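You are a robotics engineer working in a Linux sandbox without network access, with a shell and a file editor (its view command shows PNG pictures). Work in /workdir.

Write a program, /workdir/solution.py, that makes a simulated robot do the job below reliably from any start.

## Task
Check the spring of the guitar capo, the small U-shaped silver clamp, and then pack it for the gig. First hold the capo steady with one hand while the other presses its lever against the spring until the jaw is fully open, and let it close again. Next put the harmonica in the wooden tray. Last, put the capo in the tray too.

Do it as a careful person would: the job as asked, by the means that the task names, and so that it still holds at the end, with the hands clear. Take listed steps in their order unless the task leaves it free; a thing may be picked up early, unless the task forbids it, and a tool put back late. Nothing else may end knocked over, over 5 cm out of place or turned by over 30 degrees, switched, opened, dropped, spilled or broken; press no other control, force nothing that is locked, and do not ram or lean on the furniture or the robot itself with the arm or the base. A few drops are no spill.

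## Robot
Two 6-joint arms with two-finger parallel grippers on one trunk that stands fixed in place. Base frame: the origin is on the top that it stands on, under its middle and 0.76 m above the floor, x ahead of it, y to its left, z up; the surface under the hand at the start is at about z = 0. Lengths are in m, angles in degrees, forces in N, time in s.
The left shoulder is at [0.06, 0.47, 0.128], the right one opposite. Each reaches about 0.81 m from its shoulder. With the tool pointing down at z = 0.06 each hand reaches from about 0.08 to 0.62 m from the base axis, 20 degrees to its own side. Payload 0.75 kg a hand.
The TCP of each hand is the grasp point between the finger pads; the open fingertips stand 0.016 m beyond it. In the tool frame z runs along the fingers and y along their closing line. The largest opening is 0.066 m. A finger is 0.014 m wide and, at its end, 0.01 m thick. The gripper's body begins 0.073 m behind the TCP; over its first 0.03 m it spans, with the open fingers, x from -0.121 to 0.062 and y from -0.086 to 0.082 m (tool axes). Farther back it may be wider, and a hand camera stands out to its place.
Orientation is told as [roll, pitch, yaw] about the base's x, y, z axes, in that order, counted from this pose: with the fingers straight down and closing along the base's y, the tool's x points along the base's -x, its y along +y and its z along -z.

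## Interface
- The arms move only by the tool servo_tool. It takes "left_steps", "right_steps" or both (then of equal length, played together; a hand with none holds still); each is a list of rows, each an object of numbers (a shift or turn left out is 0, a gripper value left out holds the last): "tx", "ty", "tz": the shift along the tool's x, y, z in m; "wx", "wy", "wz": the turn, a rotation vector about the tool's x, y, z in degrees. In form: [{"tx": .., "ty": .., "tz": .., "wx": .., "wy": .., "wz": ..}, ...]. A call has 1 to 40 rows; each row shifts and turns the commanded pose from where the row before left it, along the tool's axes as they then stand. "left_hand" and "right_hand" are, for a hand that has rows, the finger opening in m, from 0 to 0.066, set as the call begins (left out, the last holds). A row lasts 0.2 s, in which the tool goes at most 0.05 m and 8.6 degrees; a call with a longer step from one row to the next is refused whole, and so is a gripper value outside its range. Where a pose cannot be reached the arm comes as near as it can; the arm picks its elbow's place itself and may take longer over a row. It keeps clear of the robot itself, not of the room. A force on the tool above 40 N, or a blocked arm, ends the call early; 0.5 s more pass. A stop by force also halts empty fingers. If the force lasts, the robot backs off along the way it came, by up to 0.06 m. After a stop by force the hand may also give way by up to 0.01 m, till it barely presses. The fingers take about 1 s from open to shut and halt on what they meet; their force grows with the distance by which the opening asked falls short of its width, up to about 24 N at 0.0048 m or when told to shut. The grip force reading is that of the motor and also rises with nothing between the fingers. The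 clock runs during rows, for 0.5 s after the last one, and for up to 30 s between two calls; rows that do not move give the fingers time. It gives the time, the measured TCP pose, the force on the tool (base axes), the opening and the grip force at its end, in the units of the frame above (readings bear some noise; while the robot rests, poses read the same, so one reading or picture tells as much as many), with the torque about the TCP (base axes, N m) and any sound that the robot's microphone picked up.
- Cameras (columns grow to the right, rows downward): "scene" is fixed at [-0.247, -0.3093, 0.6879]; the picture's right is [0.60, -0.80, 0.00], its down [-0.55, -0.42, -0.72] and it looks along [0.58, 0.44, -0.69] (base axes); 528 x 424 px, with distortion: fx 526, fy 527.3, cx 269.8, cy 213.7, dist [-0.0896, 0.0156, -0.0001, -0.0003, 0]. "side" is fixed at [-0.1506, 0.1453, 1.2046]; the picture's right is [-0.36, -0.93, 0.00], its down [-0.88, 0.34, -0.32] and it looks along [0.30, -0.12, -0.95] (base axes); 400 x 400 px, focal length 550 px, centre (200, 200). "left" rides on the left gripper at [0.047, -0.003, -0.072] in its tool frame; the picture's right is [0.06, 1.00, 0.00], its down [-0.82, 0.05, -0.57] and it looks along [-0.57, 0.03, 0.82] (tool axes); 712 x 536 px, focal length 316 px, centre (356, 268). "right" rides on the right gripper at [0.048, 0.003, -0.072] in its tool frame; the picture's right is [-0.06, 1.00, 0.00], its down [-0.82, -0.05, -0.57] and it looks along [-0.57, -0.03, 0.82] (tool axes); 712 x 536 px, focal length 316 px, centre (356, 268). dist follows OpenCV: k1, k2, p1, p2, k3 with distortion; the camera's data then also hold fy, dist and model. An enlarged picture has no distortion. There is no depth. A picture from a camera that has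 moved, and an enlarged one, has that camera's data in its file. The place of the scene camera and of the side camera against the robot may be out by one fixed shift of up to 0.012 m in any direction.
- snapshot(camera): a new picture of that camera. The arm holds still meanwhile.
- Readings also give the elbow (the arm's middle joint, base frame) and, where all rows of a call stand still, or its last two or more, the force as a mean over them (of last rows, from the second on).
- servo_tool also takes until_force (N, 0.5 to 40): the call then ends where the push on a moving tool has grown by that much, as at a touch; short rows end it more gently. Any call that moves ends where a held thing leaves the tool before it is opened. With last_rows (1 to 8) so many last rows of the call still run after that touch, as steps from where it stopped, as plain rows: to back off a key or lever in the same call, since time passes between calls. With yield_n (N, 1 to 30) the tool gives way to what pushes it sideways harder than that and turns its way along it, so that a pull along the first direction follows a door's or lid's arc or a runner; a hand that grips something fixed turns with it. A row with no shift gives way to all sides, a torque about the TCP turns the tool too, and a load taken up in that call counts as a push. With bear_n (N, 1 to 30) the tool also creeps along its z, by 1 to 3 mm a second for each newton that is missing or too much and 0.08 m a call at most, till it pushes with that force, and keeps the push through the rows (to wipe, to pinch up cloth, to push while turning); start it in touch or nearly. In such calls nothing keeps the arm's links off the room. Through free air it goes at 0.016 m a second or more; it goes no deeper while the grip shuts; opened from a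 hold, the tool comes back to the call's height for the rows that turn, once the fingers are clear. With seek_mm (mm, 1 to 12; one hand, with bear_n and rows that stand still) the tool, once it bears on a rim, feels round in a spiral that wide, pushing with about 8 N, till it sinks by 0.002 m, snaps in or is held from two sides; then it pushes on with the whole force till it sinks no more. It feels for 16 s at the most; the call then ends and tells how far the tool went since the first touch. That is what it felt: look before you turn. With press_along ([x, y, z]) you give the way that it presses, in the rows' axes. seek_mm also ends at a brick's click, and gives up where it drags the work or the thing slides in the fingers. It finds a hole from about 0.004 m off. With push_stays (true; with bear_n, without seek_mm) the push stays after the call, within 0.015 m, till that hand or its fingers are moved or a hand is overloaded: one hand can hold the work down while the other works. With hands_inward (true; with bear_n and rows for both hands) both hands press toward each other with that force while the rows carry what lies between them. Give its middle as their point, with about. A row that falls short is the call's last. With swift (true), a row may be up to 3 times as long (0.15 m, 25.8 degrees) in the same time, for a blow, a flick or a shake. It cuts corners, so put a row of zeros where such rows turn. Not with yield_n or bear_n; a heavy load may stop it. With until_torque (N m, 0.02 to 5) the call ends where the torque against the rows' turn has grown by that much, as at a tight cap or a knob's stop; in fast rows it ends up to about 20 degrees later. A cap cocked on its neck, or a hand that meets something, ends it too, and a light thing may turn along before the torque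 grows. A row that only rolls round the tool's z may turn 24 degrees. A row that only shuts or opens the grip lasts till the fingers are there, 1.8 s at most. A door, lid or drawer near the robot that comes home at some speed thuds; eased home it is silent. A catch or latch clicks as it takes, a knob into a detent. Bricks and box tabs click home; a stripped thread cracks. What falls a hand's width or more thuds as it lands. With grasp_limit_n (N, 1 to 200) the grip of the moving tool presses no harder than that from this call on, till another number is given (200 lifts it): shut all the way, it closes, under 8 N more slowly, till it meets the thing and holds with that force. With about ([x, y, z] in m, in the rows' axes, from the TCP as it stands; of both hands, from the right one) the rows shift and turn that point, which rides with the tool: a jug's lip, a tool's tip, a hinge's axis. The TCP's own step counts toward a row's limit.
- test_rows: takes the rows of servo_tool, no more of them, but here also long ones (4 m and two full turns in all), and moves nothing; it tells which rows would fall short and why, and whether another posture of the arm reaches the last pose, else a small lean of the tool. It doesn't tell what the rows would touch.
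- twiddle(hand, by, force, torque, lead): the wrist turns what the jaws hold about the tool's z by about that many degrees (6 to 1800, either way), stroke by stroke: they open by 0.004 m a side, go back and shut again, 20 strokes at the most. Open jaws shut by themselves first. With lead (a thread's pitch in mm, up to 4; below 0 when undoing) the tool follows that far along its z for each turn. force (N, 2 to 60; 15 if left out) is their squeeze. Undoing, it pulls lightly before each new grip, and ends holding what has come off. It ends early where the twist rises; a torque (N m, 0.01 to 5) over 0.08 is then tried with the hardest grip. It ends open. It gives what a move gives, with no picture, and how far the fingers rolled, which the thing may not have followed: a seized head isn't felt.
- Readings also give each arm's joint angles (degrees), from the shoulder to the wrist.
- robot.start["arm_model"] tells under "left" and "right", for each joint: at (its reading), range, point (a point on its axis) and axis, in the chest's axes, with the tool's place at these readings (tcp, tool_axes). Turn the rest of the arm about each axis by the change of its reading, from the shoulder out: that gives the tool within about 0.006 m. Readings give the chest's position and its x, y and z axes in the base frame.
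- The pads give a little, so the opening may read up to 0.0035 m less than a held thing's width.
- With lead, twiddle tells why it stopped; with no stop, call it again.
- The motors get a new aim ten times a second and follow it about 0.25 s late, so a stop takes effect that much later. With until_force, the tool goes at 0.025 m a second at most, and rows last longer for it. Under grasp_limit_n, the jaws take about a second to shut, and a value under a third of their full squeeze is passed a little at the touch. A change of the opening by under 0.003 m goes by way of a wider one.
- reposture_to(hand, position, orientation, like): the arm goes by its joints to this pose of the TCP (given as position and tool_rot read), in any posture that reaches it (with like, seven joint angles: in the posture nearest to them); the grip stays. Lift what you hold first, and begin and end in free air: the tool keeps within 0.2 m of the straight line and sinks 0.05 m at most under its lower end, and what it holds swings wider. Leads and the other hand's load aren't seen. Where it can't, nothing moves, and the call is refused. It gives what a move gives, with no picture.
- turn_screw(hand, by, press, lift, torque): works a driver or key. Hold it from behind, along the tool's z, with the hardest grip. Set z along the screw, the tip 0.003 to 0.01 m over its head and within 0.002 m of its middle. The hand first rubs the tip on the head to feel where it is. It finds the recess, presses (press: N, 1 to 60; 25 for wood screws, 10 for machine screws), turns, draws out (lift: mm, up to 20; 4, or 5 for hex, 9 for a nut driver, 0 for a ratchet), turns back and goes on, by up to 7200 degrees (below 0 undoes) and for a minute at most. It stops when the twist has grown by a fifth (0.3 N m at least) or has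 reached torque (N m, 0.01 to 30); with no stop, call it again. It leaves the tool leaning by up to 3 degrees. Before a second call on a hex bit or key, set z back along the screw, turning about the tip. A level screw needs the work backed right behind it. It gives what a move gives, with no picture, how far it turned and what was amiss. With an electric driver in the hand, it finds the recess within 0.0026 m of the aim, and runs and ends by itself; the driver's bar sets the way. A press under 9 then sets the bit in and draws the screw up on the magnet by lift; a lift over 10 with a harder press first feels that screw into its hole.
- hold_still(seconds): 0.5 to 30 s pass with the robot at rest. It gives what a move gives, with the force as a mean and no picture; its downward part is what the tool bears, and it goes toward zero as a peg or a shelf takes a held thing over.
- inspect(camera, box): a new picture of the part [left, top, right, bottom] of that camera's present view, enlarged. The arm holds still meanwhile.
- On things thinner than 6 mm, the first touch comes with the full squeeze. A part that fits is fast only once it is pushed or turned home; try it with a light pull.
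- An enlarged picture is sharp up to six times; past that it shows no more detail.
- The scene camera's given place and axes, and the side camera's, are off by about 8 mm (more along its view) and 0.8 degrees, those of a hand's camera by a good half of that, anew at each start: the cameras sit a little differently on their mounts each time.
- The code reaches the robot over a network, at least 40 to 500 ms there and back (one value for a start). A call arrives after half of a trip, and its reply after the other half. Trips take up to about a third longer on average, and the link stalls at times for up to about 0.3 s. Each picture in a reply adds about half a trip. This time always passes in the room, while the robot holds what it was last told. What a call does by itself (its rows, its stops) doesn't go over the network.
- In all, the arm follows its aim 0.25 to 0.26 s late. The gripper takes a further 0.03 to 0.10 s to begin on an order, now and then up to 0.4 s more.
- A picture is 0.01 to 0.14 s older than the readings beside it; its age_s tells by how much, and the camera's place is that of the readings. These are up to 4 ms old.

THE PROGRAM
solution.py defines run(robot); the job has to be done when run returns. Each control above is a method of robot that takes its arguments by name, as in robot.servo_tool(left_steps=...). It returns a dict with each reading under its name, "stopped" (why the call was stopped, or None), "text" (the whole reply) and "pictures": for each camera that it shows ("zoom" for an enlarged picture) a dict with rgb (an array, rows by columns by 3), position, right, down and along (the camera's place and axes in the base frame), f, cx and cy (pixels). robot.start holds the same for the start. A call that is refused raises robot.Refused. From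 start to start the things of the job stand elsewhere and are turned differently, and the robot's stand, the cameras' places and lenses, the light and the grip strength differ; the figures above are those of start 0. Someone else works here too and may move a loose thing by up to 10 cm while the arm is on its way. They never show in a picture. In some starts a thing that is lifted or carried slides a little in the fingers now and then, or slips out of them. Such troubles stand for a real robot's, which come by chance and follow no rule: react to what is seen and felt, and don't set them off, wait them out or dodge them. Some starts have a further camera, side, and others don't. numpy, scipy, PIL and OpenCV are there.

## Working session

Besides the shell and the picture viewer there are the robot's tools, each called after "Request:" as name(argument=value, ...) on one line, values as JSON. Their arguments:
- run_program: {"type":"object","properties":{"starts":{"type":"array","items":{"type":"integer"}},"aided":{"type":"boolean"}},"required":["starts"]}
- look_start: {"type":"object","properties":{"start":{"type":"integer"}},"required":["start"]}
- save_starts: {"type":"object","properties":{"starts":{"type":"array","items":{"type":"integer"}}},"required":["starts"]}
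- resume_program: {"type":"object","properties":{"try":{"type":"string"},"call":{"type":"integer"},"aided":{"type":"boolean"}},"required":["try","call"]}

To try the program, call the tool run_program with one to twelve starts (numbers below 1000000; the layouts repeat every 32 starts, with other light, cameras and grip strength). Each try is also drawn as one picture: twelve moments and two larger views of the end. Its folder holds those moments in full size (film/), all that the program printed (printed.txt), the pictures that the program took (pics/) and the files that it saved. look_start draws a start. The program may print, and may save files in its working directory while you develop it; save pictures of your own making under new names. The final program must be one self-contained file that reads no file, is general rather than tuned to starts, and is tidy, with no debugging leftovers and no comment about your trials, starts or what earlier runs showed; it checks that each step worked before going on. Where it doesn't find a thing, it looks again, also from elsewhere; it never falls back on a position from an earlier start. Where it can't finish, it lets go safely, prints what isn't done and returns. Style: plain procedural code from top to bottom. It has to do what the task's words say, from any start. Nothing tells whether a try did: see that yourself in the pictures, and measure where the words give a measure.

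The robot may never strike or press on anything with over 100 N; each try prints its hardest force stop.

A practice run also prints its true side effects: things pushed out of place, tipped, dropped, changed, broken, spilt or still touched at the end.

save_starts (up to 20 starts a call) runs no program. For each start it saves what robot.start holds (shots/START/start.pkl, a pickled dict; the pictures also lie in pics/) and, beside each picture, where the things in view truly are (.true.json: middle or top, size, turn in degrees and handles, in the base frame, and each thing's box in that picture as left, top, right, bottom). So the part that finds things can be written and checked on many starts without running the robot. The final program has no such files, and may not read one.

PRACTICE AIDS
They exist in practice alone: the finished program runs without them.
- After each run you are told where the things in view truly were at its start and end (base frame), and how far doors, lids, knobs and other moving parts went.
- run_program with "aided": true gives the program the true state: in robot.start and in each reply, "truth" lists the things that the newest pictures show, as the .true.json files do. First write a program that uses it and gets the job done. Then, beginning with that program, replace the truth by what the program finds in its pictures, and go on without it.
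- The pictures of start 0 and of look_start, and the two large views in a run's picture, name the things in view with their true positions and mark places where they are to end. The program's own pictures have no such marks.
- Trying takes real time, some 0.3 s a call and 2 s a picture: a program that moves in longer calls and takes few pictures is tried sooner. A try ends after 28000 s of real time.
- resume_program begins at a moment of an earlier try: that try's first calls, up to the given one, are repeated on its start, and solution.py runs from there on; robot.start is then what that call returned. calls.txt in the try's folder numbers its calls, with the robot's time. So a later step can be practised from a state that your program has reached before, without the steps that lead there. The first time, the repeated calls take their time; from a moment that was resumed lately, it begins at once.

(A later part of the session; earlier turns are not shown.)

```bash
cd /workdir; cat dev/models.py dev/find.py dev/pick.py
```

```text
# ---------------------------------------------------------------- shapes

TIP = np.array([0.0036, 0.0, 0.0165])  # the middle of a fingertip's edge, in tool axes, with the hand shut


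def finger_corners(opening, side):
    """A wedge-shaped finger: back, pad's near side, tip's two corners, pad's far side."""
    corners = [[0.0111, 0.014, -0.03], [0.0111, 0.0028, -0.03], [0.0051, 0, 0], [-0.0051, 0, 0], [-0.0222, 0.0046, -0.05]]
    return TIP + (np.array(corners) + [0, opening / 2, 0]) * [1, side, 1]


def finger_edges(opening):
    pieces = []
    for side in (-1, 1):
        back, pad, near, far, root = finger_corners(opening, side)
        pieces += split(back, near, [0, side, 0], [0.6, 0.4], 0.005) + split(pad, near, [0, side, 0], [0.3, 0.4], 0.005)
        pieces += split(near, far, [0, 0, 1], [1.5, 1.5], 0.0033) + split(far, root, [-1, 0, 0], [1, 1], 0.006)
    return np.array(pieces)


def block(x, y, z, moves=False):
    """A box from its spans in mm; moves tells whether it turns with the capo's jaw."""
    return np.array([x, y, z]).T / 1000, moves


PIVOT = np.array([0.027, -0.0156, 0.0])
# holds: where the fingertips go (x, y, z in mm), the hand's yaw, and how much less welcome that hold is.
CAPO = dict(
    name="capo", top=0.0115, tall=0.012, piece=0.006, turns=360, faces=(1, -1), tint=GREY, match=0.72, opening=0.02,
    blocks=[block((-32.5, 30.7), (12.3, 19.3), (1.7, 10.3)), block((-31, 25), (9.3, 12.3), (2.2, 9.8)),
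            block((25.2, 32.8), (-19.8, 14.5), (1.7, 10.3)), block((-22, 24), (-18.6, -12.1), (1.7, 10.3), True),
            block((-20, 10.5), (-12.1, -9.6), (2.2, 9.8), True)],
    holds=[(8, 14.3, 1, 0, 0), (-4, 14.3, 1, 180, 7), (0, -14.1, 1, 0, 8), (0, -14.1, 1, 180, 8),
           (29, -1, 1, 90, 8), (29, -1, 1, -90, 8)])
SHINY_CAPO = dict(CAPO, tint=None)  # where its metal mirrors the table or the light, any edge counts
HARMONICA = dict(
    name="harmonica", top=0.014, tall=0.021, piece=0.009, turns=180, faces=(1,), tint=GREY, match=0.74, opening=0.042,
    blocks=[block((-50, 50), (-12.6, 12.6), (10, 17))],
    holds=[(x, 0, 8, yaw, abs(x) / 8) for x in (-24, -12, 0, 12, 24) for yaw in (0, 180)])
# After a slip it may stand on its long edge, the rims of its covers up, or lean with one end on the tray's wall.
ON_EDGE = dict(HARMONICA, top=0.0255, tall=0.028, piece=0.006, match=0.79,
               blocks=[block((-47, 47), across, (24, 27)) for across in ((5, 9), (-9, -5))])
LEANING = dict(HARMONICA, top=0.038, tall=0.046, turns=360, match=0.79, tilted=frame([0, 0, 0.024], [0, 28, 0]),
               holds=[(0, 0, 28, yaw, 0) for yaw in (0, 180)])
TRAY = dict(name="tray", top=0.045, tall=0.045, piece=0.018, turns=180, faces=(1,), tint=GREY, match=0.72, blocks=[
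    block((-100, 100), (-65, 65), (0, 45))])
FORMS = dict(capo=[CAPO], harmonica=[HARMONICA, ON_EDGE, LEANING], tray=[TRAY])
FLOOR = 0.006  # the height of the tray's floor
WALLS = [block(x, y, (0, 45))[0] for x, y in (((-100, 100), (-65, -58)), ((-100, 100), (58, 65)),
                                              ((-100, -93), (-65, 65)), ((93, 100), (-65, 65)))]


def jaw_frame(angle):
    return frame(PIVOT) @ twist([0, 0, 0, 0, 0, angle]) @ frame(-PIVOT)


def block_edges(shape, eye, angle):
    """The pieces of a shape's edges that show from a point; those against the background count most."""
    places = [jaw_frame(angle) if moves else shape.get("tilted", np.eye(4)) for _, moves in shape["blocks"]]
    rows = []
    for (span, moves), place in zip(shape["blocks"], places):
        facing = np.array([[-1], [1]]) * (apply(inv(place), eye) - span) > 0
        for axis, one, two in np.ndindex(3, 2, 2):
            a, b = (axis + 1) % 3, (axis + 2) % 3
            if not (facing[one, a] or facing[two, b]):
                continue
            ends, outward = span.copy(), np.zeros(3)
            ends[:, a], ends[:, b] = span[one, a], span[two, b]
            outward[a], outward[b] = 2 * one - 1, 2 * two - 1
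            weight = [1.0, 0.6] if outward[2] * eye[2] >= 0 else [0.4, 0.2]
            if facing[one, a] and facing[two, b]:
                outward[2], weight = 0, [0.4, 0.4] if outward[2] else [0.0, 0.1]
            for row in split(*apply(place, ends), place[:3, :3] @ outward, weight, shape["piece"]):
                rows.append(np.r_[row, moves * np.cross([0, 0, 1], row[:3] - PIVOT)])
    rows = np.array(rows)
    hidden = np.zeros(len(rows), bool)
    for (span, _), place in zip(shape["blocks"], places):
        origin = apply(inv(place), eye)
        rays = apply(inv(place), rows[:, :3] + 0.0003 * (rows[:, 6:9] + [0, 0, 0.5 * np.sign(eye[2])])) - origin
        passes = (span[:, None] - origin) / (rays + 1e-12)
        enter, leave = passes.min(axis=0).max(axis=1), passes.max(axis=0).min(axis=1)
        hidden |= (enter < leave) & (enter < 1)
        rows[enter < leave, 9] = 0
    return rows[~hidden]


def box_points(span, count):
    return np.stack(np.meshgrid(*np.linspace(*span, count).T), axis=-1).reshape(-1, 3)


def finger_points(opening):
    """Points on the backs of both fingers, in tool axes."""
    return np.array([TIP + [wide * 0.0051 + slope * back, side * (opening / 2 + 0.47 * back), -back]
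                     for side in (-1, 1) for wide, slope in ((1, 0.2), (-1, -0.34)) for back in np.arange(0, 0.055, 0.005)])


def clearance(points, pose, spans):
    """How far each set of points stays from some boxes; below zero where it enters one."""
    local = apply(inv(pose), points)
    return np.min([np.maximum(low - local, local - high).max(axis=-1).min(axis=-1) for low, high in spans], axis=0)

# ---------------------------------------------------------------- finding things

LYING = [0.012, 0.012, 0.012, 0.05, 0.05, 0.15, 1e-6]  # how far a thing on the table may be from its guess
FINE = (0.25, 0.12, 0.06)  # the scales for a fit from a good guess, as shares of a piece of edge
CLOSE = (0.2, 0.1, 0.06)


def calibrate(hand, picture):
    """Set the hand camera's place so that the fingertips lie where the picture shows them."""
    view, pieces = view_of(picture), finger_edges(reading(hand, "opening"))
    fits = []
    for shift in np.r_[np.zeros((1, 3)), np.eye(3), -np.eye(3)] * 0.006:
        fits.append(fit(view, lambda eye, angle: pieces, tool(hand) @ frame(shift), [0.005] * 3 + [0.008] * 3 + [1e-6],
                        GREY, [0.0016, 0.0008, 0.0004, 0.0002]))
    pose, _, match, _ = max(fits, key=lambda found: found[2])
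    if match > state[hand].get("calibrated", 0):
        state[hand].update(calibrated=match, correction=inv(view["camera"]) @ tool(hand) @ inv(pose) @ view["camera"])


def hand_view(hand, picture):
    """A hand camera's picture with the fingers masked out."""
    view = dict(view_of(picture, state[hand]["correction"]), tip=apply(tool(hand), TIP))
    for side in (-1, 1):
        back, _, near, far, root = finger_corners(reading(hand, "opening"), side)
        outline = [near, far, root + 0.4 * (root - far), back, back + [0.002, side * 0.1, -0.035],
                   root + [0, side * 0.1, -0.02]]
        hull = cv2.convexHull(project(view, apply(tool(hand), outline)).astype(np.int32))
        cv2.fillConvexPoly(view["clear"], hull, 0)
    view["clear"] = cv2.erode(view["clear"], np.ones((5, 5)))
    return view


def candidates(view, shape, face, centre, radius, count=4):
    """Places on the table around a point where the picture looks most like the shape seen from above."""
    cell = shape["piece"] / 4
    pieces = block_edges(shape, np.array([0, 0, 10.0]), 0)
    pieces = pieces[(pieces[:, 9] > 0.5) & (np.abs(pieces[:, 5]) < np.hypot(pieces[:, 3], pieces[:, 4]))]
    rim = int(np.abs(pieces[:, :2]).max() / cell) + 2
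    size = int(radius / cell) + rim
    grid = np.mgrid[-size:size + 1, -size:size + 1, :1][..., 0].transpose(1, 2, 0) * cell
    found = []
    for yaw in np.arange(0, shape["turns"], 6):
        plane = frame([centre[0], centre[1], shape["top"]], [0, 0, yaw]) @ np.diag([1, face, 1, 1])
        pixels = project(view, apply(plane, grid))
        colours = sample(view["colours"], pixels)
        flat = np.dstack([colours @ shape["tint"] / 0.06, colours.mean(axis=2) / 0.25]).astype(np.float32)
        clear = cv2.erode(sample(view["clear"], pixels), np.ones((5, 5))) > 0.99
        strength = {}
        for axis in (0, 1):
            step = cv2.GaussianBlur(flat, (0, 0), sigmaX=(2.0, 0.8)[axis], sigmaY=(0.8, 2.0)[axis])
            step = 2.5 * np.gradient(step, axis=axis)
            for sign in (-1, 1):
                value = np.log1p(np.maximum(sign * step[..., 0], 0) ** 2) + 0.4 * np.log1p(step[..., 1] ** 2)
                strength[axis, sign] = cv2.dilate(np.minimum(value, 2.0) * clear, np.ones((2, 2)))
        score = np.zeros((2 * (size - rim) + 1,) * 2, np.float32)
        for piece in pieces:
            axis, (i, j) = int(abs(piece[7]) > abs(piece[6])), rim + np.rint(piece[:2] / cell).astype(int)
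            score += strength[axis, int(np.sign(piece[6 + axis]))][i:i + len(score), j:j + len(score)]
        peaks = np.argwhere(score == cv2.dilate(score, np.ones((9, 9))))
        for i, j in peaks[np.argsort(-score[tuple(peaks.T)])[:count]]:
            found.append((score[i, j] / len(pieces), plane @ frame(grid[i + rim, j + rim] - [0, 0, shape["top"]])))
    chosen = []
    for score, pose in sorted(found, key=lambda entry: -entry[0]):
        apart = [untwist(inv(other) @ pose) for other in chosen]
        if len(chosen) < count and all(np.linalg.norm(a[:3]) > 2 * shape["piece"] or 0.4 < abs(a[5]) for a in apart):
            chosen.append(pose)
    return chosen


def wood(view):
    """How surely each pixel has the tray's colour, which is yellower than the table's."""
    colours = cv2.GaussianBlur(view["colours"], (0, 0), 1.0)
    red, yellow = colours @ [1, -1, 0], colours @ [-0.75, 1.75, -1]
    excess = yellow - np.percentile(yellow[view["clear"] > 0], 20)
    return np.clip((excess - 0.06) / 0.1, 0, 1) * (red > 0) * (red < 0.6)


def two_tone(view):
    return dict(view, colours=(wood(view)[..., None] * [-0.095, 0.095, 0]).astype(np.float32))


def refine(view, shape, pose, spread, scales, angle):
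    blurs = [scale * shape["piece"] for scale in scales]
    return fit(view, lambda eye, bend: block_edges(shape, eye, bend), pose, spread, shape["tint"], blurs, angle)


def best_fit(view, shape, guesses, spread, scales=(0.5, *FINE), angles=(0.0,)):
    fits = [refine(view, shape, pose, spread, scales, angle) for pose in guesses for angle in angles]
    return max(fits, key=lambda found: found[2] * min(1, found[3] / 0.5))


def look(hand):
    return hand_view(hand, state["robot"].snapshot(camera=hand)["pictures"][hand])


def look_past(hand):
    """A look with the thing in the hand masked out as well."""
    view = look(hand)
    if state[hand]["thing"]:
        for span, _ in state[hand]["thing"]["blocks"]:
            corners = box_points(span + [[-0.003], [0.003]], 2)
            hull = cv2.convexHull(project(view, apply(tool(hand) @ state[hand]["held"], corners)).astype(np.int32))
            cv2.fillConvexPoly(view["clear"], hull, 0)
    return view


def level(view, pose):
    """Lay a fitted pose flat. Its tilt is the hand's own; from afar, trust the table's height over the picture's."""
    if pose is None:
        return None
    pose = turned(pose, view["tip"], np.cross(pose[:3, 2], [0, 0, 1]))
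    ray = pose[:3, 3] - view["camera"][:3, 3]
    doubt = np.interp(np.linalg.norm(ray), [0.06, 0.25], [0, 1])
    return frame(pose[:3, 3] - ray / ray[2] * doubt * pose[2, 3], [0, 0, heading(pose)]) @ mirror(pose)


def sight(view, shape, centre, radius, margin=0.0):
    """The pose in which the picture shows the shape around a point; None if it does not."""
    view = two_tone(view) if shape is TRAY else view
    guesses = [pose for face in shape["faces"] for pose in candidates(view, shape, face, centre, radius)]
    pose, _, match, seen = best_fit(view, shape, guesses, LYING)
    if match < shape["match"] + margin or seen < (0.15 if shape is TRAY else 0.4):
        return None
    return nearest_turn(pose, np.eye(4)) if shape is TRAY else pose


def follow(view, shape, expected):
    """The pose in which a close picture shows a thing near where it is expected; None if it does not."""
    guesses = [pose for face in shape["faces"] for pose in candidates(view, shape, face, expected[:2, 3], 0.03)]
    pose, _, match, seen = best_fit(view, shape, guesses, LYING)
    guesses = [expected @ frame([0, shift * shape["piece"], 0]) for shift in (0, -0.4, 0.4)]
    near = best_fit(view, shape, guesses, np.multiply(LYING, 0.5), CLOSE)
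    if near[2] + 0.06 > match:
        pose, match, seen = near[0], near[2] + 0.06, near[3]
    if shape is CAPO:  # its edges are sharp enough to tell the hand's own tilt
        guesses = [pose @ frame([shift, 0, 0]) for shift in (0, -0.004, 0.004)]
        pose, _, sharp, seen = best_fit(view, SHINY_CAPO, guesses, [0.005] * 3 + [0.06, 0.1, 0.05, 1e-6], CLOSE)
        match = max(match, sharp - 0.2)
    return pose if match > shape["match"] and seen > 0.4 else None


def follow_tray(view, expected):
    """The tray's pose from its silhouette, however little of it shows; None if it is not near where it is expected."""
    gain = cv2.resize((wood(view) - 0.5) * view["clear"], None, fx=0.25, fy=0.25, interpolation=cv2.INTER_AREA)
    corners, spread = box_points(TRAY["blocks"][0][0], 2), np.array([0.015, 0.015, 0.006, 0.07, 0.07, 0.07])
    to_tip, from_tip = frame(view["tip"]), frame(-view["tip"]) @ expected

    def merit(change):
        pixels = (project(view, apply(to_tip @ twist(change) @ from_tip, corners)) - 1.5) / 4
        outline = cv2.convexHull(np.int32(16 * np.clip(pixels, -1e4, 1e4)))
        inside = cv2.fillConvexPoly(np.zeros(gain.shape, np.uint8), outline, 1, shift=4)
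        return gain[inside > 0].sum() / 4 - np.sum((change / spread) ** 2)

    random, mean, scatter = np.random.default_rng(0), np.zeros(6), np.diag(spread ** 2)
    for _ in range(16):
        best = np.array(sorted(random.multivariate_normal(mean, scatter, 300), key=merit)[-30:])
        scatter = 0.75 * (best - mean).T @ (best - mean) / len(best) + 0.25 * scatter
        mean = best.mean(axis=0)
    pose = to_tip @ twist(mean) @ from_tip
    _, _, match, seen = best_fit(two_tone(view), TRAY, [pose], np.multiply(LYING, 0.1), FINE[2:])
    return pose if match > TRAY["match"] and seen > 0.08 else None


def against_tray(view, tray, pose):
    """A thing's flat pose in the tray's axes, from the poses in which one picture shows the two."""
    eye, inside = apply(inv(tray), view["camera"][:3, 3]), inv(tray) @ pose
    ray = inside[:3, 3] - eye
    return frame(eye + ray * (FLOOR - eye[2]) / ray[2], [0, 0, heading(inside)]) @ mirror(pose)

# ---------------------------------------------------------------- picking up and setting down

LOOKOUTS = dict(
    capo=[(0.36, -0.12), (0.48, -0.12), (0.42, 0.02), (0.24, -0.12), (0.22, 0.04), (0.40, -0.28), (0.36, 0.14)],
    harmonica=[(0.21, 0.25), (0.11, 0.25), (0.33, 0.25), (0.21, 0.08), (0.40, 0.10), (0.24, 0.40)],
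    tray=[(0.20, 0.05), (0.20, 0.14), (0.20, -0.04), (0.30, 0.05)])
INWARD = dict(left=-90, right=90)  # the yaw at which a hand's camera looks toward the other arm
PARKED = dict(left=tool_frame([0.30, 0.32, 0.22], [0, 0, 0]), right=tool_frame([0.38, -0.24, 0.22], [0, 0, 0]))
BENCH = frame([0.42, -0.18, 0.0])  # free table in front of the right arm
TRAVEL = 0.095  # a thing carried this high clears the tray and the pedals even if it tilts in the fingers


def rise(hand, height):
    for _ in range(2):
        lack = height - tool(hand)[2, 3]
        if lack < 0.005 or move(hand, within_reach(hand, shifted(tool(hand), [0, 0, lack]))):
            return


def park(hand):
    rise(hand, 0.15)
    move(hand, PARKED[hand], stride=0.035)


def look_down(hand, x, y, yaw, height):
    """A picture from above that has a place in its upper half, which the fingers leave free."""
    rise(hand, 0.12)
    goal = frame([x, y, 0], [0, 0, yaw]) @ tool_frame([-0.03, 0, height], [0, 0, 0])
    move(hand, within_reach(hand, goal), stride=0.035, opening=None if holding(hand) else 0.066)
    return look_past(hand)


def search(hand, name):
    """Look for a thing from above, over its last known place first; gives the form in which it lies, or None.

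    The first round takes only a clear match, and none where the hand has twice come down in vain."""
    for margin, turn, misses in ((0.08, 0, state["misses"]), (0.0, 20, [])):
        for x, y in ([state[name][:2, 3]] if name in state else []) + LOOKOUTS[name]:
            view = look_down(hand, x, y, *((INWARD[hand] + turn, 0.25) if name == "tray" else (turn, 0.23)))
            for shape in FORMS[name]:
                pose = level(view, sight(view, shape, (x, y), 0.22, margin))
                vain = [place for form, place in misses if form is shape]
                if pose is not None and sum(np.linalg.norm(pose[:3, 3] - place) < 0.04 for place in vain) < 2:
                    state[name] = pose
                    return shape
    return None


def room(points):
    """How far each set of points, given in the tray's axes, stays from its walls and from the packed harmonica."""
    free = clearance(points, np.eye(4), WALLS)
    if state.get("packed") is None:
        return free
    return np.minimum(free, clearance(points, state["packed"], [block((-51, 51), (-14, 14), (-10, 21))[0]]))


def by_tray(pose):
    return "tray" in state and np.all(np.abs((inv(state["tray"]) @ pose)[:2, 3]) < [0.18, 0.145])


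def choose_grip(hand, shape):
    """The tool's pose on a lying thing that is most upright, keeps the fingers off the tray and suits the wrist."""
    pose, tray = state[shape["name"]], state.get("tray")
    if by_tray(pose):
        view = look(hand)
        seen = follow_tray(view, tray), sight(view, shape, pose[:2, 3], 0.04)
        if seen[0] is not None and seen[1] is not None:
            tray = upright(pose) @ inv(upright(against_tray(view, seen[0], nearest_turn(seen[1], pose))))
    fingers, options = finger_points(shape["opening"] + 0.005), []
    for x, y, z, yaw, cost in shape["holds"]:
        for lean in range(-21, 22, 7):
            grip = tool_frame(np.array([x, y, z + 0.2 * abs(lean)]) / 1000, [lean, 0, yaw]) @ frame(-TIP)
            goal = within_reach(hand, upright(pose @ grip))
            slant = np.degrees(np.arcsin(goal[2, 1]))
            lack = 0 if tray is None else max(0, 0.008 - room(apply(inv(tray) @ goal, fingers)))
            strain = abs(posture(hand, goal)[5]) / 100
            options.append((cost + (slant / 10) ** 2 + (lean / 14) ** 2 + lack / 0.001 + strain, len(options), grip))
    return min(options)[2]


def come_down(hand, shape, grip):
    """Lower the open fingers around a lying thing in stages, looking again at each; False if it is lost."""
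    name, opening = shape["name"], shape["opening"]
    for gap in (0.08, 0.03, 0.005):
        last, near = state[name], gap < 0.01
        hover = within_reach(hand, shifted(upright(last @ grip), [0, 0, shape["tall"] + gap - apply(grip, TIP)[2]]))
        narrow = near or (by_tray(last) and apply(hover, TIP)[2] < TRAY["tall"] + 0.015)
        settle(hand, hover, 0.06 * opening if near else 0.004, opening=opening if narrow else 0.05)
        view = look(hand)
        found = level(view, follow(view, shape, last))
        if found is None:
            state["misses"].append((shape, last[:3, 3]))
            return False
        state[name] = nearest_turn(found, last) if shape["turns"] < 360 else found
        change = inv(upright(last @ grip)) @ upright(state[name] @ grip)
        if abs(heading(change)) > 15 or np.linalg.norm(change[:3, 3]) > (0.01 if near else 0.035):
            return False
    goal = within_reach(hand, upright(state[name] @ grip))
    settle(hand, goal, 0.0015, stride=0.012, tries=2)
    return np.linalg.norm(tool(hand)[:3, 3] - goal[:3, 3]) < 0.009


def holding(hand):
    """Whether the fingers still have the thing; if it has slipped out, note where to look for it."""
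    arm = state[hand]
    if arm["thing"] and reading(hand, "opening") < 0.004:
        state[arm["thing"]["name"]] = tool(hand) @ arm["held"]
        arm["thing"] = None
    return arm["thing"] is not None


def measure_held(hand):
    """Measure in a picture how the thing sits in the fingers; False if it is gone or does not show clearly."""
    arm = state[hand]
    if not holding(hand):
        return False
    view, shape, fits = look(hand), dict(arm["thing"], tint=None), []
    for tilt in (0, -0.2, 0.2, -0.45, 0.45):
        pose, _, match, _ = best_fit(view, shape, [tool(hand) @ turned(arm["held"], TIP, [0, tilt, 0])],
                                     [0.005, 0.002, 0.003, 0.05, 0.08, 0.05, 1e-6])
        fits.append((match - 0.15 * abs(tilt), len(fits), pose))
    if max(fits)[0] > 0.7:
        arm["held"] = inv(tool(hand)) @ max(fits)[2]
    return max(fits)[0] > 0.7


def pick_up(hand, name):
    """Find a thing, grip it and lift it a little; nothing to do if the hand has it already."""
    for _ in range(10):
        if holding(hand):
            break
        shape = search(hand, name)
        if shape is None:
            return False
        grip, opening = choose_grip(hand, shape), shape["opening"]
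        if not (come_down(hand, shape, grip) and 0.28 * opening < shut(hand) < 0.72 * opening):
            set_fingers(hand, opening)
            continue
        held = inv(tool(hand)) @ state[name]
        held = turned(held, TIP, np.cross(held[:3, 1], [0, np.sign(held[1, 1]), 0]))  # the pads square it up
        held = shifted(held, [0, -apply(held @ grip, TIP)[1], 0])
        state[hand].update(thing=HARMONICA if shape is LEANING else shape, held=held @ shape.get("tilted", np.eye(4)))
        move(hand, within_reach(hand, shifted(tool(hand), [0, 0, 0.03])), stride=0.012)
        measure_held(hand)
    return holding(hand)


def tool_for(hand, place, height):
    """The tool pose that has the held thing level above a place, as far as a small tilt of the hand allows."""
    arm = state[hand]
    goal = place @ mirror(arm["held"]) @ inv(arm["held"])
    axis = np.cross(goal[:3, 2], [0, 0, -1])
    goal = turned(goal, apply(goal, TIP), axis * max(1 - np.radians(15) / (np.linalg.norm(axis) + 1e-9), 0))
    underside = np.vstack([box_points(span, 2) for span, _ in arm["thing"]["blocks"]]) * [1, 1, 0]
    sag = place[2, 3] - apply(within_reach(hand, goal) @ arm["held"], underside)[:, 2].min()
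    return within_reach(hand, shifted(goal, [0, 0, height + sag]))


def carry(hand, place, height, within=0.005):
    """Bring the held thing over a place; False if it is lost on the way or something is in its way."""
    return holding(hand) and settle(hand, tool_for(hand, place, height), within, stride=0.018) and holding(hand)


def set_down(hand, place):
    """Lower the held thing onto a place, open the fingers a little and lift them away; keep it if it lands too high."""
    arm, landed = state[hand], False
    if carry(hand, place, 0.009, 0.0025):
        touch_down(hand)
        landed = holding(hand) and tool(hand)[2, 3] < tool_for(hand, place, 0.015)[2, 3]
    if landed:
        state[arm["thing"]["name"]], arm["thing"] = place @ mirror(arm["held"]), None
        set_fingers(hand, reading(hand, "opening") + 0.009)
    rise(hand, 0.12)
    return landed
```

```bash
cd /workdir; cat dev/job.py; cat dev/dbg.py dev/drop.py
```

```text
# ---------------------------------------------------------------- checking the spring

JAW_STOP = 25.0  # degrees, with the jaw fully open
PRESENTED = tool_frame([0.41, -0.06, 0.13], [0, 72, -90])
STAND_BY = tool_frame([0.36, 0.17, 0.2], [0, 0, -90])
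PRESS = frame([-0.0135, -0.0008, 0.0098], [0, 30, 0]) @ frame(-TIP)  # the left fingertips just inside the U
SIDES = np.array([0, -1, 1, 0, 2, -2, 1, -1, 0, 3, -3]) * 0.0009  # the offsets across the U at which to feel for it


def jaw_angle():
    """The jaw's angle in degrees as the holding hand's camera shows it; None if it does not."""
    if not holding("right"):
        return None
    _, angle, match, _ = best_fit(look("right"), SHINY_CAPO, [tool("right") @ state["right"]["held"]],
                                  [0.002] * 3 + [0.04, 0.06, 0.04, 0.06], FINE, np.radians(np.arange(0, 26, 5)))
    return np.degrees(angle) if match > 0.8 else None


def well_held():
    """Whether the capo is seen to sit about square in the fingers, with the tips well down on its bar."""
    if not measure_held("right"):
        return False
    grip = inv(state["right"]["held"])
    x, y, z = apply(grip, TIP)
    askew = np.linalg.norm(untwist(tool_frame([0, 0, 0], [0, 0, 0]) @ upright(grip))[3:])
    return np.degrees(askew) < 20 and -0.003 < x < 0.021 and y > 0.008 and z < 0.009


def present_capo():
    """Hold the capo out to the left hand, open end up; if it sits askew, set it down and grip it anew."""
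    for _ in range(7):
        if not pick_up("right", "capo"):
            return False
        if well_held():
            rise("right", 0.1)
            if holding("right"):
                settle("right", PRESENTED, 0.006, stride=0.018)
                steady("right")
            if well_held():
                return True
        if holding("right"):
            rise("right", 0.11)
        if carry("right", BENCH, 0.07):
            set_down("right", BENCH)
    return False


def face_capo(aim):
    """Bring the shut left fingers before the capo's U by their own camera; gives the capo's pose, or None."""
    capo = tool("right") @ state["right"]["held"]
    move("left", STAND_BY, stride=0.035, opening=0.066)
    for back, count, step in ((0.062, 4, 0.009), (0.035, 1, 0.004), (0.018, 0, 0)):
        if not settle("left", upright(capo @ aim) @ frame([0, 0, -back]), 0.003 if count else 0.002, tries=3):
            return None
        view, grid = look("left"), step * np.arange(-count, count + 1)
        spread = [0.002 + 0.7 * step] * 3 + [0.03] * 3 + [1e-6]
        guesses = [shifted(capo, view["camera"][:3, :2] @ [x, y]) for x in grid for y in grid]
        capo = best_fit(view, SHINY_CAPO, guesses, spread, FINE[:2])[0]
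        guesses = [shifted(capo, z * view["camera"][:3, 2]) for z in grid]
        capo, _, match, _ = best_fit(view, SHINY_CAPO, guesses, spread, FINE)
        if match < 0.8 or (reading("left", "opening") > 0.003 and shut("left") > 0.003):
            return None
    return capo if well_held() else None


def enter_capo(inside, sides, give):
    """Feel the shut left fingers into the U, which they only just fit.

    Where they butt on it, the holding arm gives way; then draw back and try a little to one side."""
    holder = tool("right")[:3, 3]

    def goal(side, back):
        return shifted(inside, tool("right")[:3, 3] - holder) @ frame([0, side, -back])

    for side in sides:
        for back in (0.028, 0.028, *np.linspace(0.024, 0, 9), 0):
            if back > 0.016:
                rest = tool("right")[:3, 3]
            if not (move("left", goal(side, back), stride=0.008) and holding("right")):
                return False
            short = (inv(tool("left")) @ goal(side, 0))[2, 3]
            if short < 0.001 or (back < 0.016 and np.linalg.norm(tool("right")[:3, 3] - rest) > give):
                break
        if short < 0.0035:
            return True
    return False


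def press_lever():
    """Part the left fingers so that one presses the lever to its stop, then ease it back; False if it fell short."""
    inside = tool("left") @ mirror(state["right"]["held"])

    def part_fingers(opening, back=0.0):
        along = frame([0, -np.clip(opening - 0.01, 0, 0.02) / 2, -back])
        send({"left": [inverse("left", upright(inside @ along), joints("left")) + LEAD_STILL] * 5}, opening)
        return reading("left", "opening")

    width, stalls, opened = 0.0, 0, False
    for asked in [0.008, 0.014, *np.arange(0.02, 0.048, 0.0033)]:
        before, width = width, part_fingers(asked)
        if asked > 0.017 and asked - width < 0.001:  # no spring to be felt: the finger is off the lever
            return False
        if asked > 0.021 and width - before < 0.0017:
            stalls += 1
            opened = (jaw_angle() or 0) > JAW_STOP - 2 * min(stalls, 3)  # the more it is felt, the less need be seen
        if opened or not holding("right"):
            break
    for asked in np.linspace(width, 0.008, 4):
        part_fingers(asked, 0.003)
    shut("left")
    return opened


def leave_capo(capo):
    """Slide the shut left fingers out of the U's open end, a pull that cannot tip the capo; work them if they stick."""
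    goal = shifted(tool("left"), -0.025 * capo[:3, 0])
    for _ in range(4):
        move("left", goal, stride=0.005)
        if (tool("left") - goal)[:3, 3] @ capo[:3, 0] < 0.008:
            return
        move("left", tool("left"))
        set_fingers("left", 0.008)
        shut("left")


def check_spring():
    for attempt, shift in enumerate((0, 0.002, 0, 0.004, -0.002, 0.002) * 2):
        if not holding("right"):
            park("left")
        if not present_capo():
            return False
        aim, opened = shifted(PRESS, [shift, 0, 0]), False
        capo = face_capo(aim)
        sides = np.roll(SIDES, -4 * attempt)[:4]
        if capo is not None and enter_capo(upright(capo @ aim), sides, 0.0022 + 0.0003 * attempt):
            opened = press_lever()
            if reading("left", "opening") < 0.004:
                leave_capo(capo)
        move("left", tool("left") @ frame([0, 0, -0.05]), stride=0.012)
        closed = (jaw_angle() or 0) < 8
        move("left", STAND_BY, stride=0.035)
        if opened and closed:
            return True
    return False


# ---------------------------------------------------------------- packing

HOVER = 0.06  # a thing this far above the tray's floor is just clear of its rim
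HARMONICA_PLACE = frame([-0.032, 0.001, FLOOR], [0, 0, 41])  # in the tray's axes; leaves one end for the capo


def hover_over_tray(hand, place, height):
    """Bring the held thing over a place in the tray's axes, correcting the tray's pose from there; False if it is gone."""
    for _ in range(4):
        last = state["tray"]
        if not carry(hand, last @ place, height, 0.004):
            return False
        measure_held(hand)
        view = look_past(hand)
        tray = level(view, follow_tray(view, last))
        if tray is None:
            return False
        state["tray"] = tray
        if np.linalg.norm(((tray - last) @ place)[:2, 3]) < 0.004:
            break
    return True


def capo_place():
    """The place with the most room for the capo and the fingers, with the hand's camera over a corner of the tray."""
    grip = mirror(state["right"]["held"]) @ inv(state["right"]["held"])
    body = np.vstack([box_points(span, 3) for span, _ in CAPO["blocks"]])
    points = np.vstack([apply(grip, finger_points(0.023)), apply(mirror(state["right"]["held"]), body)])
    shifts = np.mgrid[-0.068:0.069:0.004, -0.036:0.037:0.004, FLOOR:1].reshape(3, -1).T
    far = np.linalg.norm(apply(state["tray"], shifts) - state["right"]["points"][1], axis=1)
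    options = []
    for facing in range(115, 136, 5):
        yaw = facing - heading(grip @ tool_frame([0, 0, 0], [0, 0, 0]))
        placed = apply(frame(turn=[0, 0, yaw]), points) + shifts[:, None]
        merit = room(placed) - 0.1 * np.maximum(far - 0.57, 0)
        options.append((merit.max(), yaw, shifts[merit.argmax()]))
    _, yaw, shift = max(options)
    return frame(shift, [0, 0, yaw])


def harmonica_place():
    grip = inv(state["left"]["held"])
    return nearest_turn(HARMONICA_PLACE, grip @ tool_frame([0, 0, 0], [0, 0, 0]))


def put_in_tray(hand, choose_place):
    """Set the held thing down at the chosen place in the tray's axes; False if it slips or stays held."""
    for _ in range(3):
        rise(hand, 0.13)
        if not holding(hand):
            break
        place = choose_place()
        if hover_over_tray(hand, place, TRAVEL) and hover_over_tray(hand, place, HOVER):
            if carry(hand, state["tray"] @ place, HOVER, 0.003) and set_down(hand, state["tray"] @ place):
                return True
        if not holding(hand) or search(hand, "tray") is None:
            break
    return False


def seen_in_tray(hand, name):
    """The pose in the tray's axes at which a thing lies inside it; None if it is not seen there."""
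    for shift, turn, height in ((0.0, 0, 0.21), (0.03, 25, 0.19), (0.02, -25, 0.25)):
        x, y = state["tray"][:2, 3]
        view = look_down(hand, x + shift, y, INWARD[hand] + turn, height)
        tray = sight(view, TRAY, (x, y), 0.13)
        for shape in FORMS[name][:2]:
            pose = None if tray is None else sight(view, shape, tray[:2, 3], 0.08)
            if pose is None:
                continue
            state["tray"], inside = level(view, tray), against_tray(view, tray, pose)
            outline = apply(inside, np.vstack([box_points(span, 2) for span, _ in shape["blocks"]]))
            if np.all(np.abs(outline[:, :2]) < [0.097, 0.062]):
                state[name] = state["tray"] @ inside
                return inside
    return None


def pack(hand, name, choose_place):
    """Put a thing in the tray and see that it lies there; if it slips on the way, pick it up and set it down anew."""
    for _ in range(7):
        if not pick_up(hand, name):
            break
        if put_in_tray(hand, choose_place):
            pose = seen_in_tray(hand, name)
            if pose is not None:
                return pose
    return None if holding(hand) else seen_in_tray(hand, name)


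def pack_harmonica():
    carry("right", BENCH, 0.03)
    if search("left", "tray") is None:
        return False
    state["packed"] = pack("left", "harmonica", harmonica_place)
    return state["packed"] is not None


def pack_capo():
    park("left")
    return pack("right", "capo", capo_place) is not None


def let_go():
    """Set down whatever is still held, and take both hands away."""
    for hand, x, y in (("left", 0.38, 0.22), ("right", *BENCH[:2, 3])):
        if holding(hand):
            place = frame([x, y, 0], [0, 0, heading(tool(hand) @ state[hand]["held"])])
            rise(hand, 0.13)
            if carry(hand, place, TRAVEL):
                set_down(hand, place)
        park(hand)


def run(robot):
    set_up(robot)
    for hand in ("left", "right"):
        calibrate(hand, robot.start["pictures"][hand])
    steps = [("check the capo's spring", check_spring), ("put the harmonica in the tray", pack_harmonica),
             ("put the capo in the tray", pack_capo)]
    try:
        park("right")
        search("left", "tray")
        while steps and steps[0][1]():
            steps.pop(0)
    except robot.Refused as refusal:
        print("A call was refused:", refusal)
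    try:
        let_go()
    except robot.Refused as refusal:
        print("A call was refused:", refusal)
    print("Not done: " + "; ".join(name for name, _ in steps) if steps else "All done.")

import pickle, time
np.set_printoptions(precision=4, suppress=True, linewidth=220)
LOG = []; DEPTH = [0]
def log(*a):
    with open('log.txt', 'a') as f: print('%6.1f' % state['readings']['t'], ' ' * DEPTH[0], *a, file=f)
def ps(p):
    if isinstance(p, np.ndarray) and p.shape == (4, 4):
        return '(%.1f %.1f %.1f | %.1f %.1f %.1f)' % (*(p[:3, 3] * 1000), *Rotation.from_matrix(upright(p)[:3, :3]).as_euler('xyz', degrees=True)) + ' M' * int(np.linalg.det(p) < 0)
    if isinstance(p, dict): return p.get('name', 'view') + {0.0255: '-edge', 0.038: '-lean'}.get(p.get('top'), '')
    if isinstance(p, float): return '%.4f' % p
    if isinstance(p, (list, tuple)) or callable(p): return '..'
    return str(p)
def true(name):
    for x in state.get('truth', []):
        if x['name'] == name and (name != 'capo jaw' or 'now' in x): return x
def look(hand):
    r = state['robot'].snapshot(camera=hand)
    for x in r.get('truth', []):
        state['truth'] = [x] + [y for y in state.get('truth', []) if not (y['name'] == x['name'] and ('centre' in y) == ('centre' in x))]
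    LOG.append(dict(tag=str(len(LOG)), hand=hand, pic=r['pictures'][hand], fits=[], correction=state[hand]['correction'], thing=state[hand]['thing'], held=state[hand].get('held'),
                    readings={k: v for k, v in state['readings'].items() if k not in ('pictures', 'text', 'truth')}, truth=list(r.get('truth', []))))
    view = hand_view(hand, r['pictures'][hand]); view['log'] = len(LOG) - 1
    return view
_best_fit = best_fit
def best_fit(view, shape, guesses, spread, *a, **k):
    r = _best_fit(view, shape, guesses, spread, *a, **k)
    LOG[view['log']]['fits'].append((shape, guesses, spread, r))
    t = true(dict(capo='guitar capo', harmonica='harmonica', tray='wooden tray')[shape['name']]); j = true('capo jaw')
    log('FIT', view['log'], shape['name'] + {0.0255: '-edge', 0.038: '-lean'}.get(shape['top'], ''), ps(r[0]), 'jaw %.1f m %.2f s %.2f' % (np.degrees(r[1]), r[2], r[3]),
        *(['TIP', np.round(1e3 * apply(inv(r[0]) @ tool('left'), TIP), 1)] if shape['name'] == 'capo' and LOG[view['log']]['hand'] == 'left' else []),
        *(['TRUE', t.get('centre'), t.get('yaw'), j and j['now']] if t else []))
    return r
_move = move
def move(hand, goal, *a, **k):
    ok = _move(hand, goal, *a, **k)
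    log('move', hand, np.round(goal[:3, 3] * 1000).astype(int), 'err', np.round((tool(hand)[:3, 3] - goal[:3, 3]) * 1000, 1), '%.1f' % np.degrees(np.linalg.norm(untwist(inv(goal) @ tool(hand))[3:])), 'F', np.round(reading(hand, 'ft_force')).astype(int), 'open', reading(hand, 'opening'), 'R', np.round((tool('right')[:3, 3] - PRESENTED[:3, 3]) * 1e3, 1) if hand == 'left' and tool('right')[2, 2] > -0.6 else '')
    return ok
def hull(hand, q):
    pose = forward(hand, q)[0]
    body = np.vstack([box_points(np.array([[-0.121, -0.03, -0.11], [0.0, 0.03, -0.073]]), 5), box_points(np.array([[-0.035, -0.086, -0.11], [0.04, 0.082, -0.073]]), 5), box_points(np.array([[-0.04, -0.04, -0.23], [0.04, 0.04, -0.11]]), 4)])
    arm = state[hand]; P = np.eye(4); pts = []
    for axis, point, turn in zip(arm['axes'], arm['points'], np.radians(q - arm['at'])):
        pts.append(apply(P, point)); link = twist(np.r_[0, 0, 0, axis * turn]); link[:3, 3] = point - link[:3, :3] @ point; P = P @ link
    links = np.vstack([np.linspace(pts[1], pts[2], 10), np.linspace(pts[2], apply(pose, WRIST), 12)])
    tips = apply(pose, box_points(np.array([[-0.01, -0.045, -0.06], [0.01, 0.045, -0.03]]), 3))
    return np.vstack([np.c_[apply(pose, body), np.zeros(len(body))], np.c_[links, np.full(len(links), 0.04)], np.c_[tips, np.zeros(len(tips))]])
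def gap(hand, commands):
    other = 'left' if hand == 'right' else 'right'
    b = hull(other, joints(other)); best = 9; low = 9
    for q in commands[::2] + commands[-1:]:
        a = hull(hand, q); best = min(best, (np.linalg.norm(a[:, None, :3] - b[:, :3], axis=2) - a[:, 3:] - b[:, 3]).min()); low = min(low, (a[:-27, 2] - a[:-27, 3]).min())
    if best < 0.05 or low < 0.03: log('GAP', hand, '%.0f low %.0f' % (best * 1e3, low * 1e3))
_send = send
def send(paths, opening=None):
    for h in paths: gap(h, paths[h])
    ok = _send(paths, opening)
    if not ok: log('STOPPED', state['readings']['stopped'])
    for h in paths:
        if opening is not None and abs(opening - state[h].get('asked', -1)) > 1e-6:
            state[h]['asked'] = opening; log('fingers', h, '%.4f' % opening, reading(h, 'opening'), reading(h, 'finger_force'))
    for line in state['readings']['text'].split('\n'):
        if 'sound' in line or 'thud' in line or 'heard' in line: log('SOUND', line)
    return ok
_touch = touch_down
def touch_down(hand):
    p = tool(hand); _touch(hand)
    log('TOUCH', hand, np.round(p[:3, 3] * 1e3, 1), np.round((tool(hand)[:3, 3] - p[:3, 3]) * 1e3, 1), np.round(reading(hand, 'ft_force')), reading(hand, 'opening'), state['readings']['stopped'])
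def traced(name):
    f = globals()[name]
    def g(*a, **k):
        log('>', name, *map(ps, a)); DEPTH[0] += 1
        r = f(*a, **k)
        DEPTH[0] -= 1
        log('<', name, ps(r), *(['held', ps(inv(state[a[0]]['held']))] if name == 'measure_held' else []))
        return r
    globals()[name] = g
for _n in 'search come_down measure_held pick_up set_down jaw_angle present_capo face_capo enter_capo leave_capo press_lever check_spring hover_over_tray follow_tray capo_place put_in_tray seen_in_tray pack let_go choose_grip'.split():
    if _n in globals(): traced(_n)
_run = run
def run(robot):
    t0 = time.time()
    try: _run(robot)
    finally:
        for l in LOG: l['pic'] = dict(l['pic'], rgb=cv2.imencode('.png', l['pic']['rgb'])[1])
        pickle.dump(LOG, open('log.pkl', 'wb')); log('END real %.0f s' % (time.time() - t0), 'cal', state['left'].get('calibrated'), state['right'].get('calibrated'))

# practice only: harmonica part alone, with drops of my own
DROPS = dict(left=3)
_send2 = send
def send(paths, opening=None):
    for h in paths:
        arm = state[h]
        if DROPS.get(h, 0) > 0 and arm['thing'] and opening is None and len(paths) == 1 and reading(h, 'opening') > 0.004:
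            if 'rnd' not in state: state['rnd'] = np.random.default_rng(int(abs(state['robot'].start['left_position'][0] * 1e4 + state['robot'].start['pictures']['left']['rgb'].sum())))
            rnd = state['rnd']
            if 'edge' not in state: state['edge'] = rnd.uniform(-0.035, 0.01)
            for k, q in enumerate(paths[h]):
                c = (inv(state['tray']) @ forward(h, q)[0] @ arm['held'])[:3, 3]
                d = max(abs(c[0]) - 0.1, abs(c[1]) - 0.065)
                if d < state['edge'] and c[2] > 0.06:
                    state.pop('edge'); DROPS[h] -= 1
                    _send2({h: paths[h][:k + 1] + [q] * 2})
                    log('MY DROP', h, np.round(c * 1e3))
                    _send2({h: [q] * 4}, reading(h, 'opening') + 0.01); _send2({h: [q] * 7}, 0)
                    return False
    return _send2(paths, opening)
def check_spring(): return True
def pack_capo(): return True
```

```bash
cd /workdir; ls runs | tail -12; ls runs/041_start43; grep -v "^ *[0-9.]* *move\|GAP" runs/041_start43/log.txt | cut -c1-190 | grep -n "MY DROP\|> choose\|< choose\|come_down\|STOPPED\|< search\|seen_in\|set_down\|fingers\|SOUND" | head -120
```

```text
040_start49
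040_start50
040_start51
040_start53
040_start55
040_start56
041_start43
041_start45
041_start47
041_start49
041_start50
041_start55
calls.txt
film
film.png
log.pkl
log.txt
pics
printed.txt
solution.py
2:   8.7   fingers left 0.0660 0.0655 0.0
4:   8.7  < search tray
7:  11.2  < search tray
12:  17.4    < search harmonica
13:  17.4    > choose_grip left harmonica
14:  17.4    < choose_grip (-3.6 0.0 24.5 | 180.0 0.0 -0.0)
15:  17.4    > come_down left harmonica (-3.6 0.0 24.5 | 180.0 0.0 -0.0)
16:  25.2     fingers left 0.0500 0.0502 0.0
21:  30.3     fingers left 0.0420 0.0421 0.1
24:  32.7    < come_down True
25:  35.3    fingers left 0.0000 0.0278 33.1
36:  47.3     MY DROP left [-17.  44.  98.]
37:  49.1     fingers left 0.0371 0.0371 0.2
38:  51.7     fingers left 0.0000 0.0 25.0
43:  54.3     fingers left 0.0660 0.0659 0.0
45:  54.3    < search harmonica
46:  54.3    > choose_grip left harmonica
51:  54.3    < choose_grip (-3.6 2.0 25.8 | 173.0 0.0 0.0)
52:  54.3    > come_down left harmonica (-3.6 2.0 25.8 | 173.0 0.0 0.0)
53:  60.3     fingers left 0.0500 0.0502 0.1
56:  62.9     fingers left 0.0420 0.042 0.1
61:  69.5    < come_down True
62:  71.9    fingers left 0.0000 0.0284 33.2
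72:  76.3    MY DROP left [-5. 17. 63.]
73:  78.0    fingers left 0.0371 0.0371 0.1
74:  80.6    fingers left 0.0000 0.0 25.1
78:  85.3     fingers left 0.0660 0.0659 0.1
80:  85.3    < search harmonica
81:  85.3    > choose_grip left harmonica
86:  85.3    < choose_grip (-3.6 2.0 25.8 | 173.0 0.0 0.0)
87:  85.3    > come_down left harmonica (-3.6 2.0 25.8 | 173.0 0.0 0.0)
88:  91.3     fingers left 0.0500 0.0502 0.0
91:  94.0     fingers left 0.0420 0.042 0.0
96:  99.0    < come_down True
97: 101.6    fingers left 0.0000 0.0287 33.0
107: 106.0    MY DROP left [ 0. 15. 63.]
108: 108.2    fingers left 0.0369 0.0371 0.0
109: 110.8    fingers left 0.0000 0.0002 25.1
113: 115.2     fingers left 0.0660 0.066 0.2
115: 115.2    < search harmonica
116: 115.2    > choose_grip left harmonica
121: 115.2    < choose_grip (3.6 2.0 25.8 | -173.0 0.0 180.0)
122: 115.2    > come_down left harmonica (3.6 2.0 25.8 | -173.0 0.0 180.0)
123: 121.2     fingers left 0.0500 0.0503 0.2
126: 123.9     fingers left 0.0420 0.0421 0.1
129: 126.2     STOPPED stopped in row 5 (left hand): the force on the tool passed its limit at 45 N (the readings are from after the stop); the commanded pose is now the measured one
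132: 128.7     STOPPED stopped in row 5 (left hand): the force on the tool passed its limit at 54 N (the readings are from after the stop); the commanded pose is now the measured one
133: 128.7    < come_down False
135: 135.7     fingers left 0.0660 0.0659 0.0
137: 135.7    < search harmonica
138: 135.7    > choose_grip left harmonica
143: 135.7    < choose_grip (3.6 0.0 24.5 | 180.0 0.0 180.0)
144: 135.7    > come_down left harmonica (3.6 0.0 24.5 | 180.0 0.0 180.0)
145: 141.7     fingers left 0.0500 0.0501 0.0
148: 144.3     fingers left 0.0420 0.042 0.1
153: 150.8     STOPPED stopped in row 5 (left hand): the force on the tool passed its limit at 54 N (the readings are from after the stop); the commanded pose is now the measured one
154: 150.8    < come_down False
156: 157.7     fingers left 0.0660 0.0661 0.0
158: 157.7    < search harmonica
159: 157.7    > choose_grip left harmonica
164: 157.7    < choose_grip (-3.6 0.0 24.5 | 180.0 0.0 -0.0)
165: 157.7    > come_down left harmonica (-3.6 0.0 24.5 | 180.0 0.0 -0.0)
166: 163.8     fingers left 0.0500 0.0499 0.1
169: 166.5     fingers left 0.0420 0.0418 0.0
174: 173.2     STOPPED stopped in row 6 (left hand): the force on the tool passed its limit at 53 N (the readings are from after the stop); the commanded pose is now the measured one
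175: 173.2    < come_down False
177: 180.0     fingers left 0.0660 0.0656 0.1
179: 180.0    < search harmonica
180: 180.0    > choose_grip left harmonica
185: 180.0    < choose_grip (3.6 0.0 24.5 | 180.0 0.0 180.0)
186: 180.0    > come_down left harmonica (3.6 0.0 24.5 | 180.0 0.0 180.0)
187: 186.0     fingers left 0.0500 0.0508 0.1
190: 188.6     fingers left 0.0420 0.0415 0.0
195: 195.0     STOPPED stopped in row 5 (left hand): the force on the tool passed its limit at 56 N (the readings are from after the stop); the commanded pose is now the measured one
196: 195.0    < come_down False
198: 201.9     fingers left 0.0660 0.0658 0.0
200: 201.9    < search harmonica
201: 201.9    > choose_grip left harmonica
206: 201.9    < choose_grip (3.6 0.0 24.5 | 180.0 0.0 180.0)
207: 201.9    > come_down left harmonica (3.6 0.0 24.5 | 180.0 0.0 180.0)
208: 208.0     fingers left 0.0500 0.0499 0.0
211: 210.6     fingers left 0.0420 0.0423 0.0
216: 217.1     STOPPED stopped in row 5 (left hand): the force on the tool passed its limit at 53 N (the readings are from after the stop); the commanded pose is now the measured one
217: 217.1    < come_down False
219: 223.9     fingers left 0.0660 0.0659 0.1
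221: 223.9    < search harmonica
222: 223.9    > choose_grip left harmonica
227: 223.9    < choose_grip (3.6 0.0 24.5 | 180.0 0.0 180.0)
228: 223.9    > come_down left harmonica (3.6 0.0 24.5 | 180.0 0.0 180.0)
229: 229.9     fingers left 0.0500 0.0496 0.1
232: 232.5     fingers left 0.0420 0.0419 0.1
237: 239.1     STOPPED stopped in row 5 (left hand): the force on the tool passed its limit at 53 N (the readings are from after the stop); the commanded pose is now the measured one
238: 239.1    < come_down False
240: 246.0     fingers left 0.0660 0.0661 0.1
242: 246.0    < search harmonica
243: 246.0    > choose_grip left harmonica
248: 246.0    < choose_grip (-3.6 0.0 24.5 | 180.0 0.0 -0.0)
249: 246.0    > come_down left harmonica (-3.6 0.0 24.5 | 180.0 0.0 -0.0)
250: 252.1     fingers left 0.0500 0.0503 0.1
253: 254.8     fingers left 0.0420 0.042 0.0
258: 261.3     STOPPED stopped in row 5 (left hand): the force on the tool passed its limit at 50 N (the readings are from after the stop); the commanded pose is now the measured one
259: 261.3    < come_down False
261: 268.2     fingers left 0.0660 0.0656 0.0
263: 268.2    < search harmonica
264: 268.2    > choose_grip left harmonica
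269: 268.2    < choose_grip (3.6 0.0 24.5 | 180.0 0.0 180.0)
270: 268.2    > come_down left harmonica (3.6 0.0 24.5 | 180.0 0.0 180.0)
271: 274.2     fingers left 0.0500 0.0499 0.1
274: 276.9     fingers left 0.0420 0.0417 0.0
279: 283.5     STOPPED stopped in row 5 (left hand): the force on the tool passed its limit at 51 N (the readings are from after the stop); the commanded pose is now the measured one
280: 283.5    < come_down False
282: 290.7     fingers left 0.0660 0.0656 0.1
284: 290.7    < search harmonica
285: 290.7    > choose_grip left harmonica
290: 290.7    < choose_grip (3.6 0.0 24.5 | 180.0 0.0 180.0)
291: 290.7    > come_down left harmonica (3.6 0.0 24.5 | 180.0 0.0 180.0)
292: 296.7     fingers left 0.0500 0.05 0.1
295: 300.9     fingers left 0.0420 0.0419 0.1
300: 307.6     STOPPED stopped in row 5 (left hand): the force on the tool passed its limit at 50 N (the readings are from after the stop); the commanded pose is now the measured one
301: 307.6    < come_down False
```

```bash
cd /workdir; sed -n '/115.2    > choose_grip/,/128.7    < come_down/p' runs/041_start43/log.txt | cut -c1-200; cat v.py | head -30
```

```text
 115.2    > choose_grip left harmonica
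 115.2     > follow_tray view (173.9 19.8 0.0 | 0.0 0.0 1.8)
 115.2      FIT 20 tray (182.0 19.6 1.0 | 0.0 -2.1 1.4) jaw -0.0 m 0.99 s 1.00 TRUE [0.17, 0.03, 0.023] 0.0 -0.0
 115.2     < follow_tray (182.6 19.8 -2.1 | 0.1 -1.9 1.5)
 115.2     FIT 20 harmonica (195.0 54.0 1.5 | -0.5 1.9 178.8) jaw -0.0 m 1.00 s 1.00 TRUE [0.182, 0.066, 0.017] 176.0 -0.0
 115.2    < choose_grip (3.6 2.0 25.8 | -173.0 0.0 180.0)
 115.2    > come_down left harmonica (3.6 2.0 25.8 | -173.0 0.0 180.0)
 121.2     fingers left 0.0500 0.0503 0.2
 121.2     move left [188  53 117] err [-1.   0.7  0.7] 0.6 F [ 0 -2  6] open 0.0503 R 
 121.2     FIT 21 harmonica (185.7 57.0 4.5 | 0.1 -0.1 176.3) jaw -0.0 m 0.96 s 1.00 TRUE [0.182, 0.066, 0.017] 176.0 -0.0
 121.2     FIT 21 harmonica (185.8 56.9 3.9 | -0.0 -0.3 -3.7) jaw -0.0 m 0.96 s 1.00 TRUE [0.182, 0.066, 0.017] 176.0 -0.0
 123.9     fingers left 0.0420 0.0421 0.1
 123.9     move left [190  59  68] err [-0.6 -0.1  0.9] 0.4 F [ 1 -2  6] open 0.0421 R 
 123.9     FIT 22 harmonica (182.4 57.5 4.4 | -0.3 0.3 -4.3) jaw -0.0 m 0.97 s 1.00 TRUE [0.182, 0.066, 0.017] 176.0 -0.0
 123.9     FIT 22 harmonica (182.5 57.5 4.3 | -0.0 0.1 -4.3) jaw -0.0 m 0.98 s 1.00 TRUE [0.182, 0.066, 0.017] 176.0 -0.0
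 126.2     STOPPED stopped in row 5 (left hand): the force on the tool passed its limit at 45 N (the readings are from after the stop); the commanded pose is now the measured one
 126.2     move left [187  59  45] err [ 1.8 -2.9 20.7] 1.6 F [ 1 -4  3] open 0.0461 R 
 126.2     FIT 23 harmonica (181.8 56.4 4.2 | 0.9 -0.4 175.4) jaw -0.0 m 0.96 s 1.00 TRUE [0.182, 0.065, 0.016] 176.0 -0.0
 126.2     FIT 23 harmonica (181.9 56.5 3.8 | -0.2 0.0 -4.5) jaw -0.0 m 0.97 s 1.00 TRUE [0.182, 0.065, 0.016] 176.0 -0.0
 128.7     STOPPED stopped in row 5 (left hand): the force on the tool passed its limit at 54 N (the readings are from after the stop); the commanded pose is now the measured one
 128.7     move left [186  58  28] err [ 2.  -3.4 38.3] 2.7 F [ 0 -4  5] open 0.0478 R 
 128.7    < come_down False
import sys
exec(open('lib.py').read())
L=load2(sys.argv[1]); idx=eval(sys.argv[2]) if len(sys.argv)>2 else range(len(L))
cols=int(sys.argv[3]) if len(sys.argv)>3 else 2; w=int(sys.argv[4]) if len(sys.argv)>4 else 712
mont([drawfit(L[i]) for i in idx],'pics/m.png',cols,w,[f"{i%len(L)} {L[i]['hand']}" for i in idx])
```

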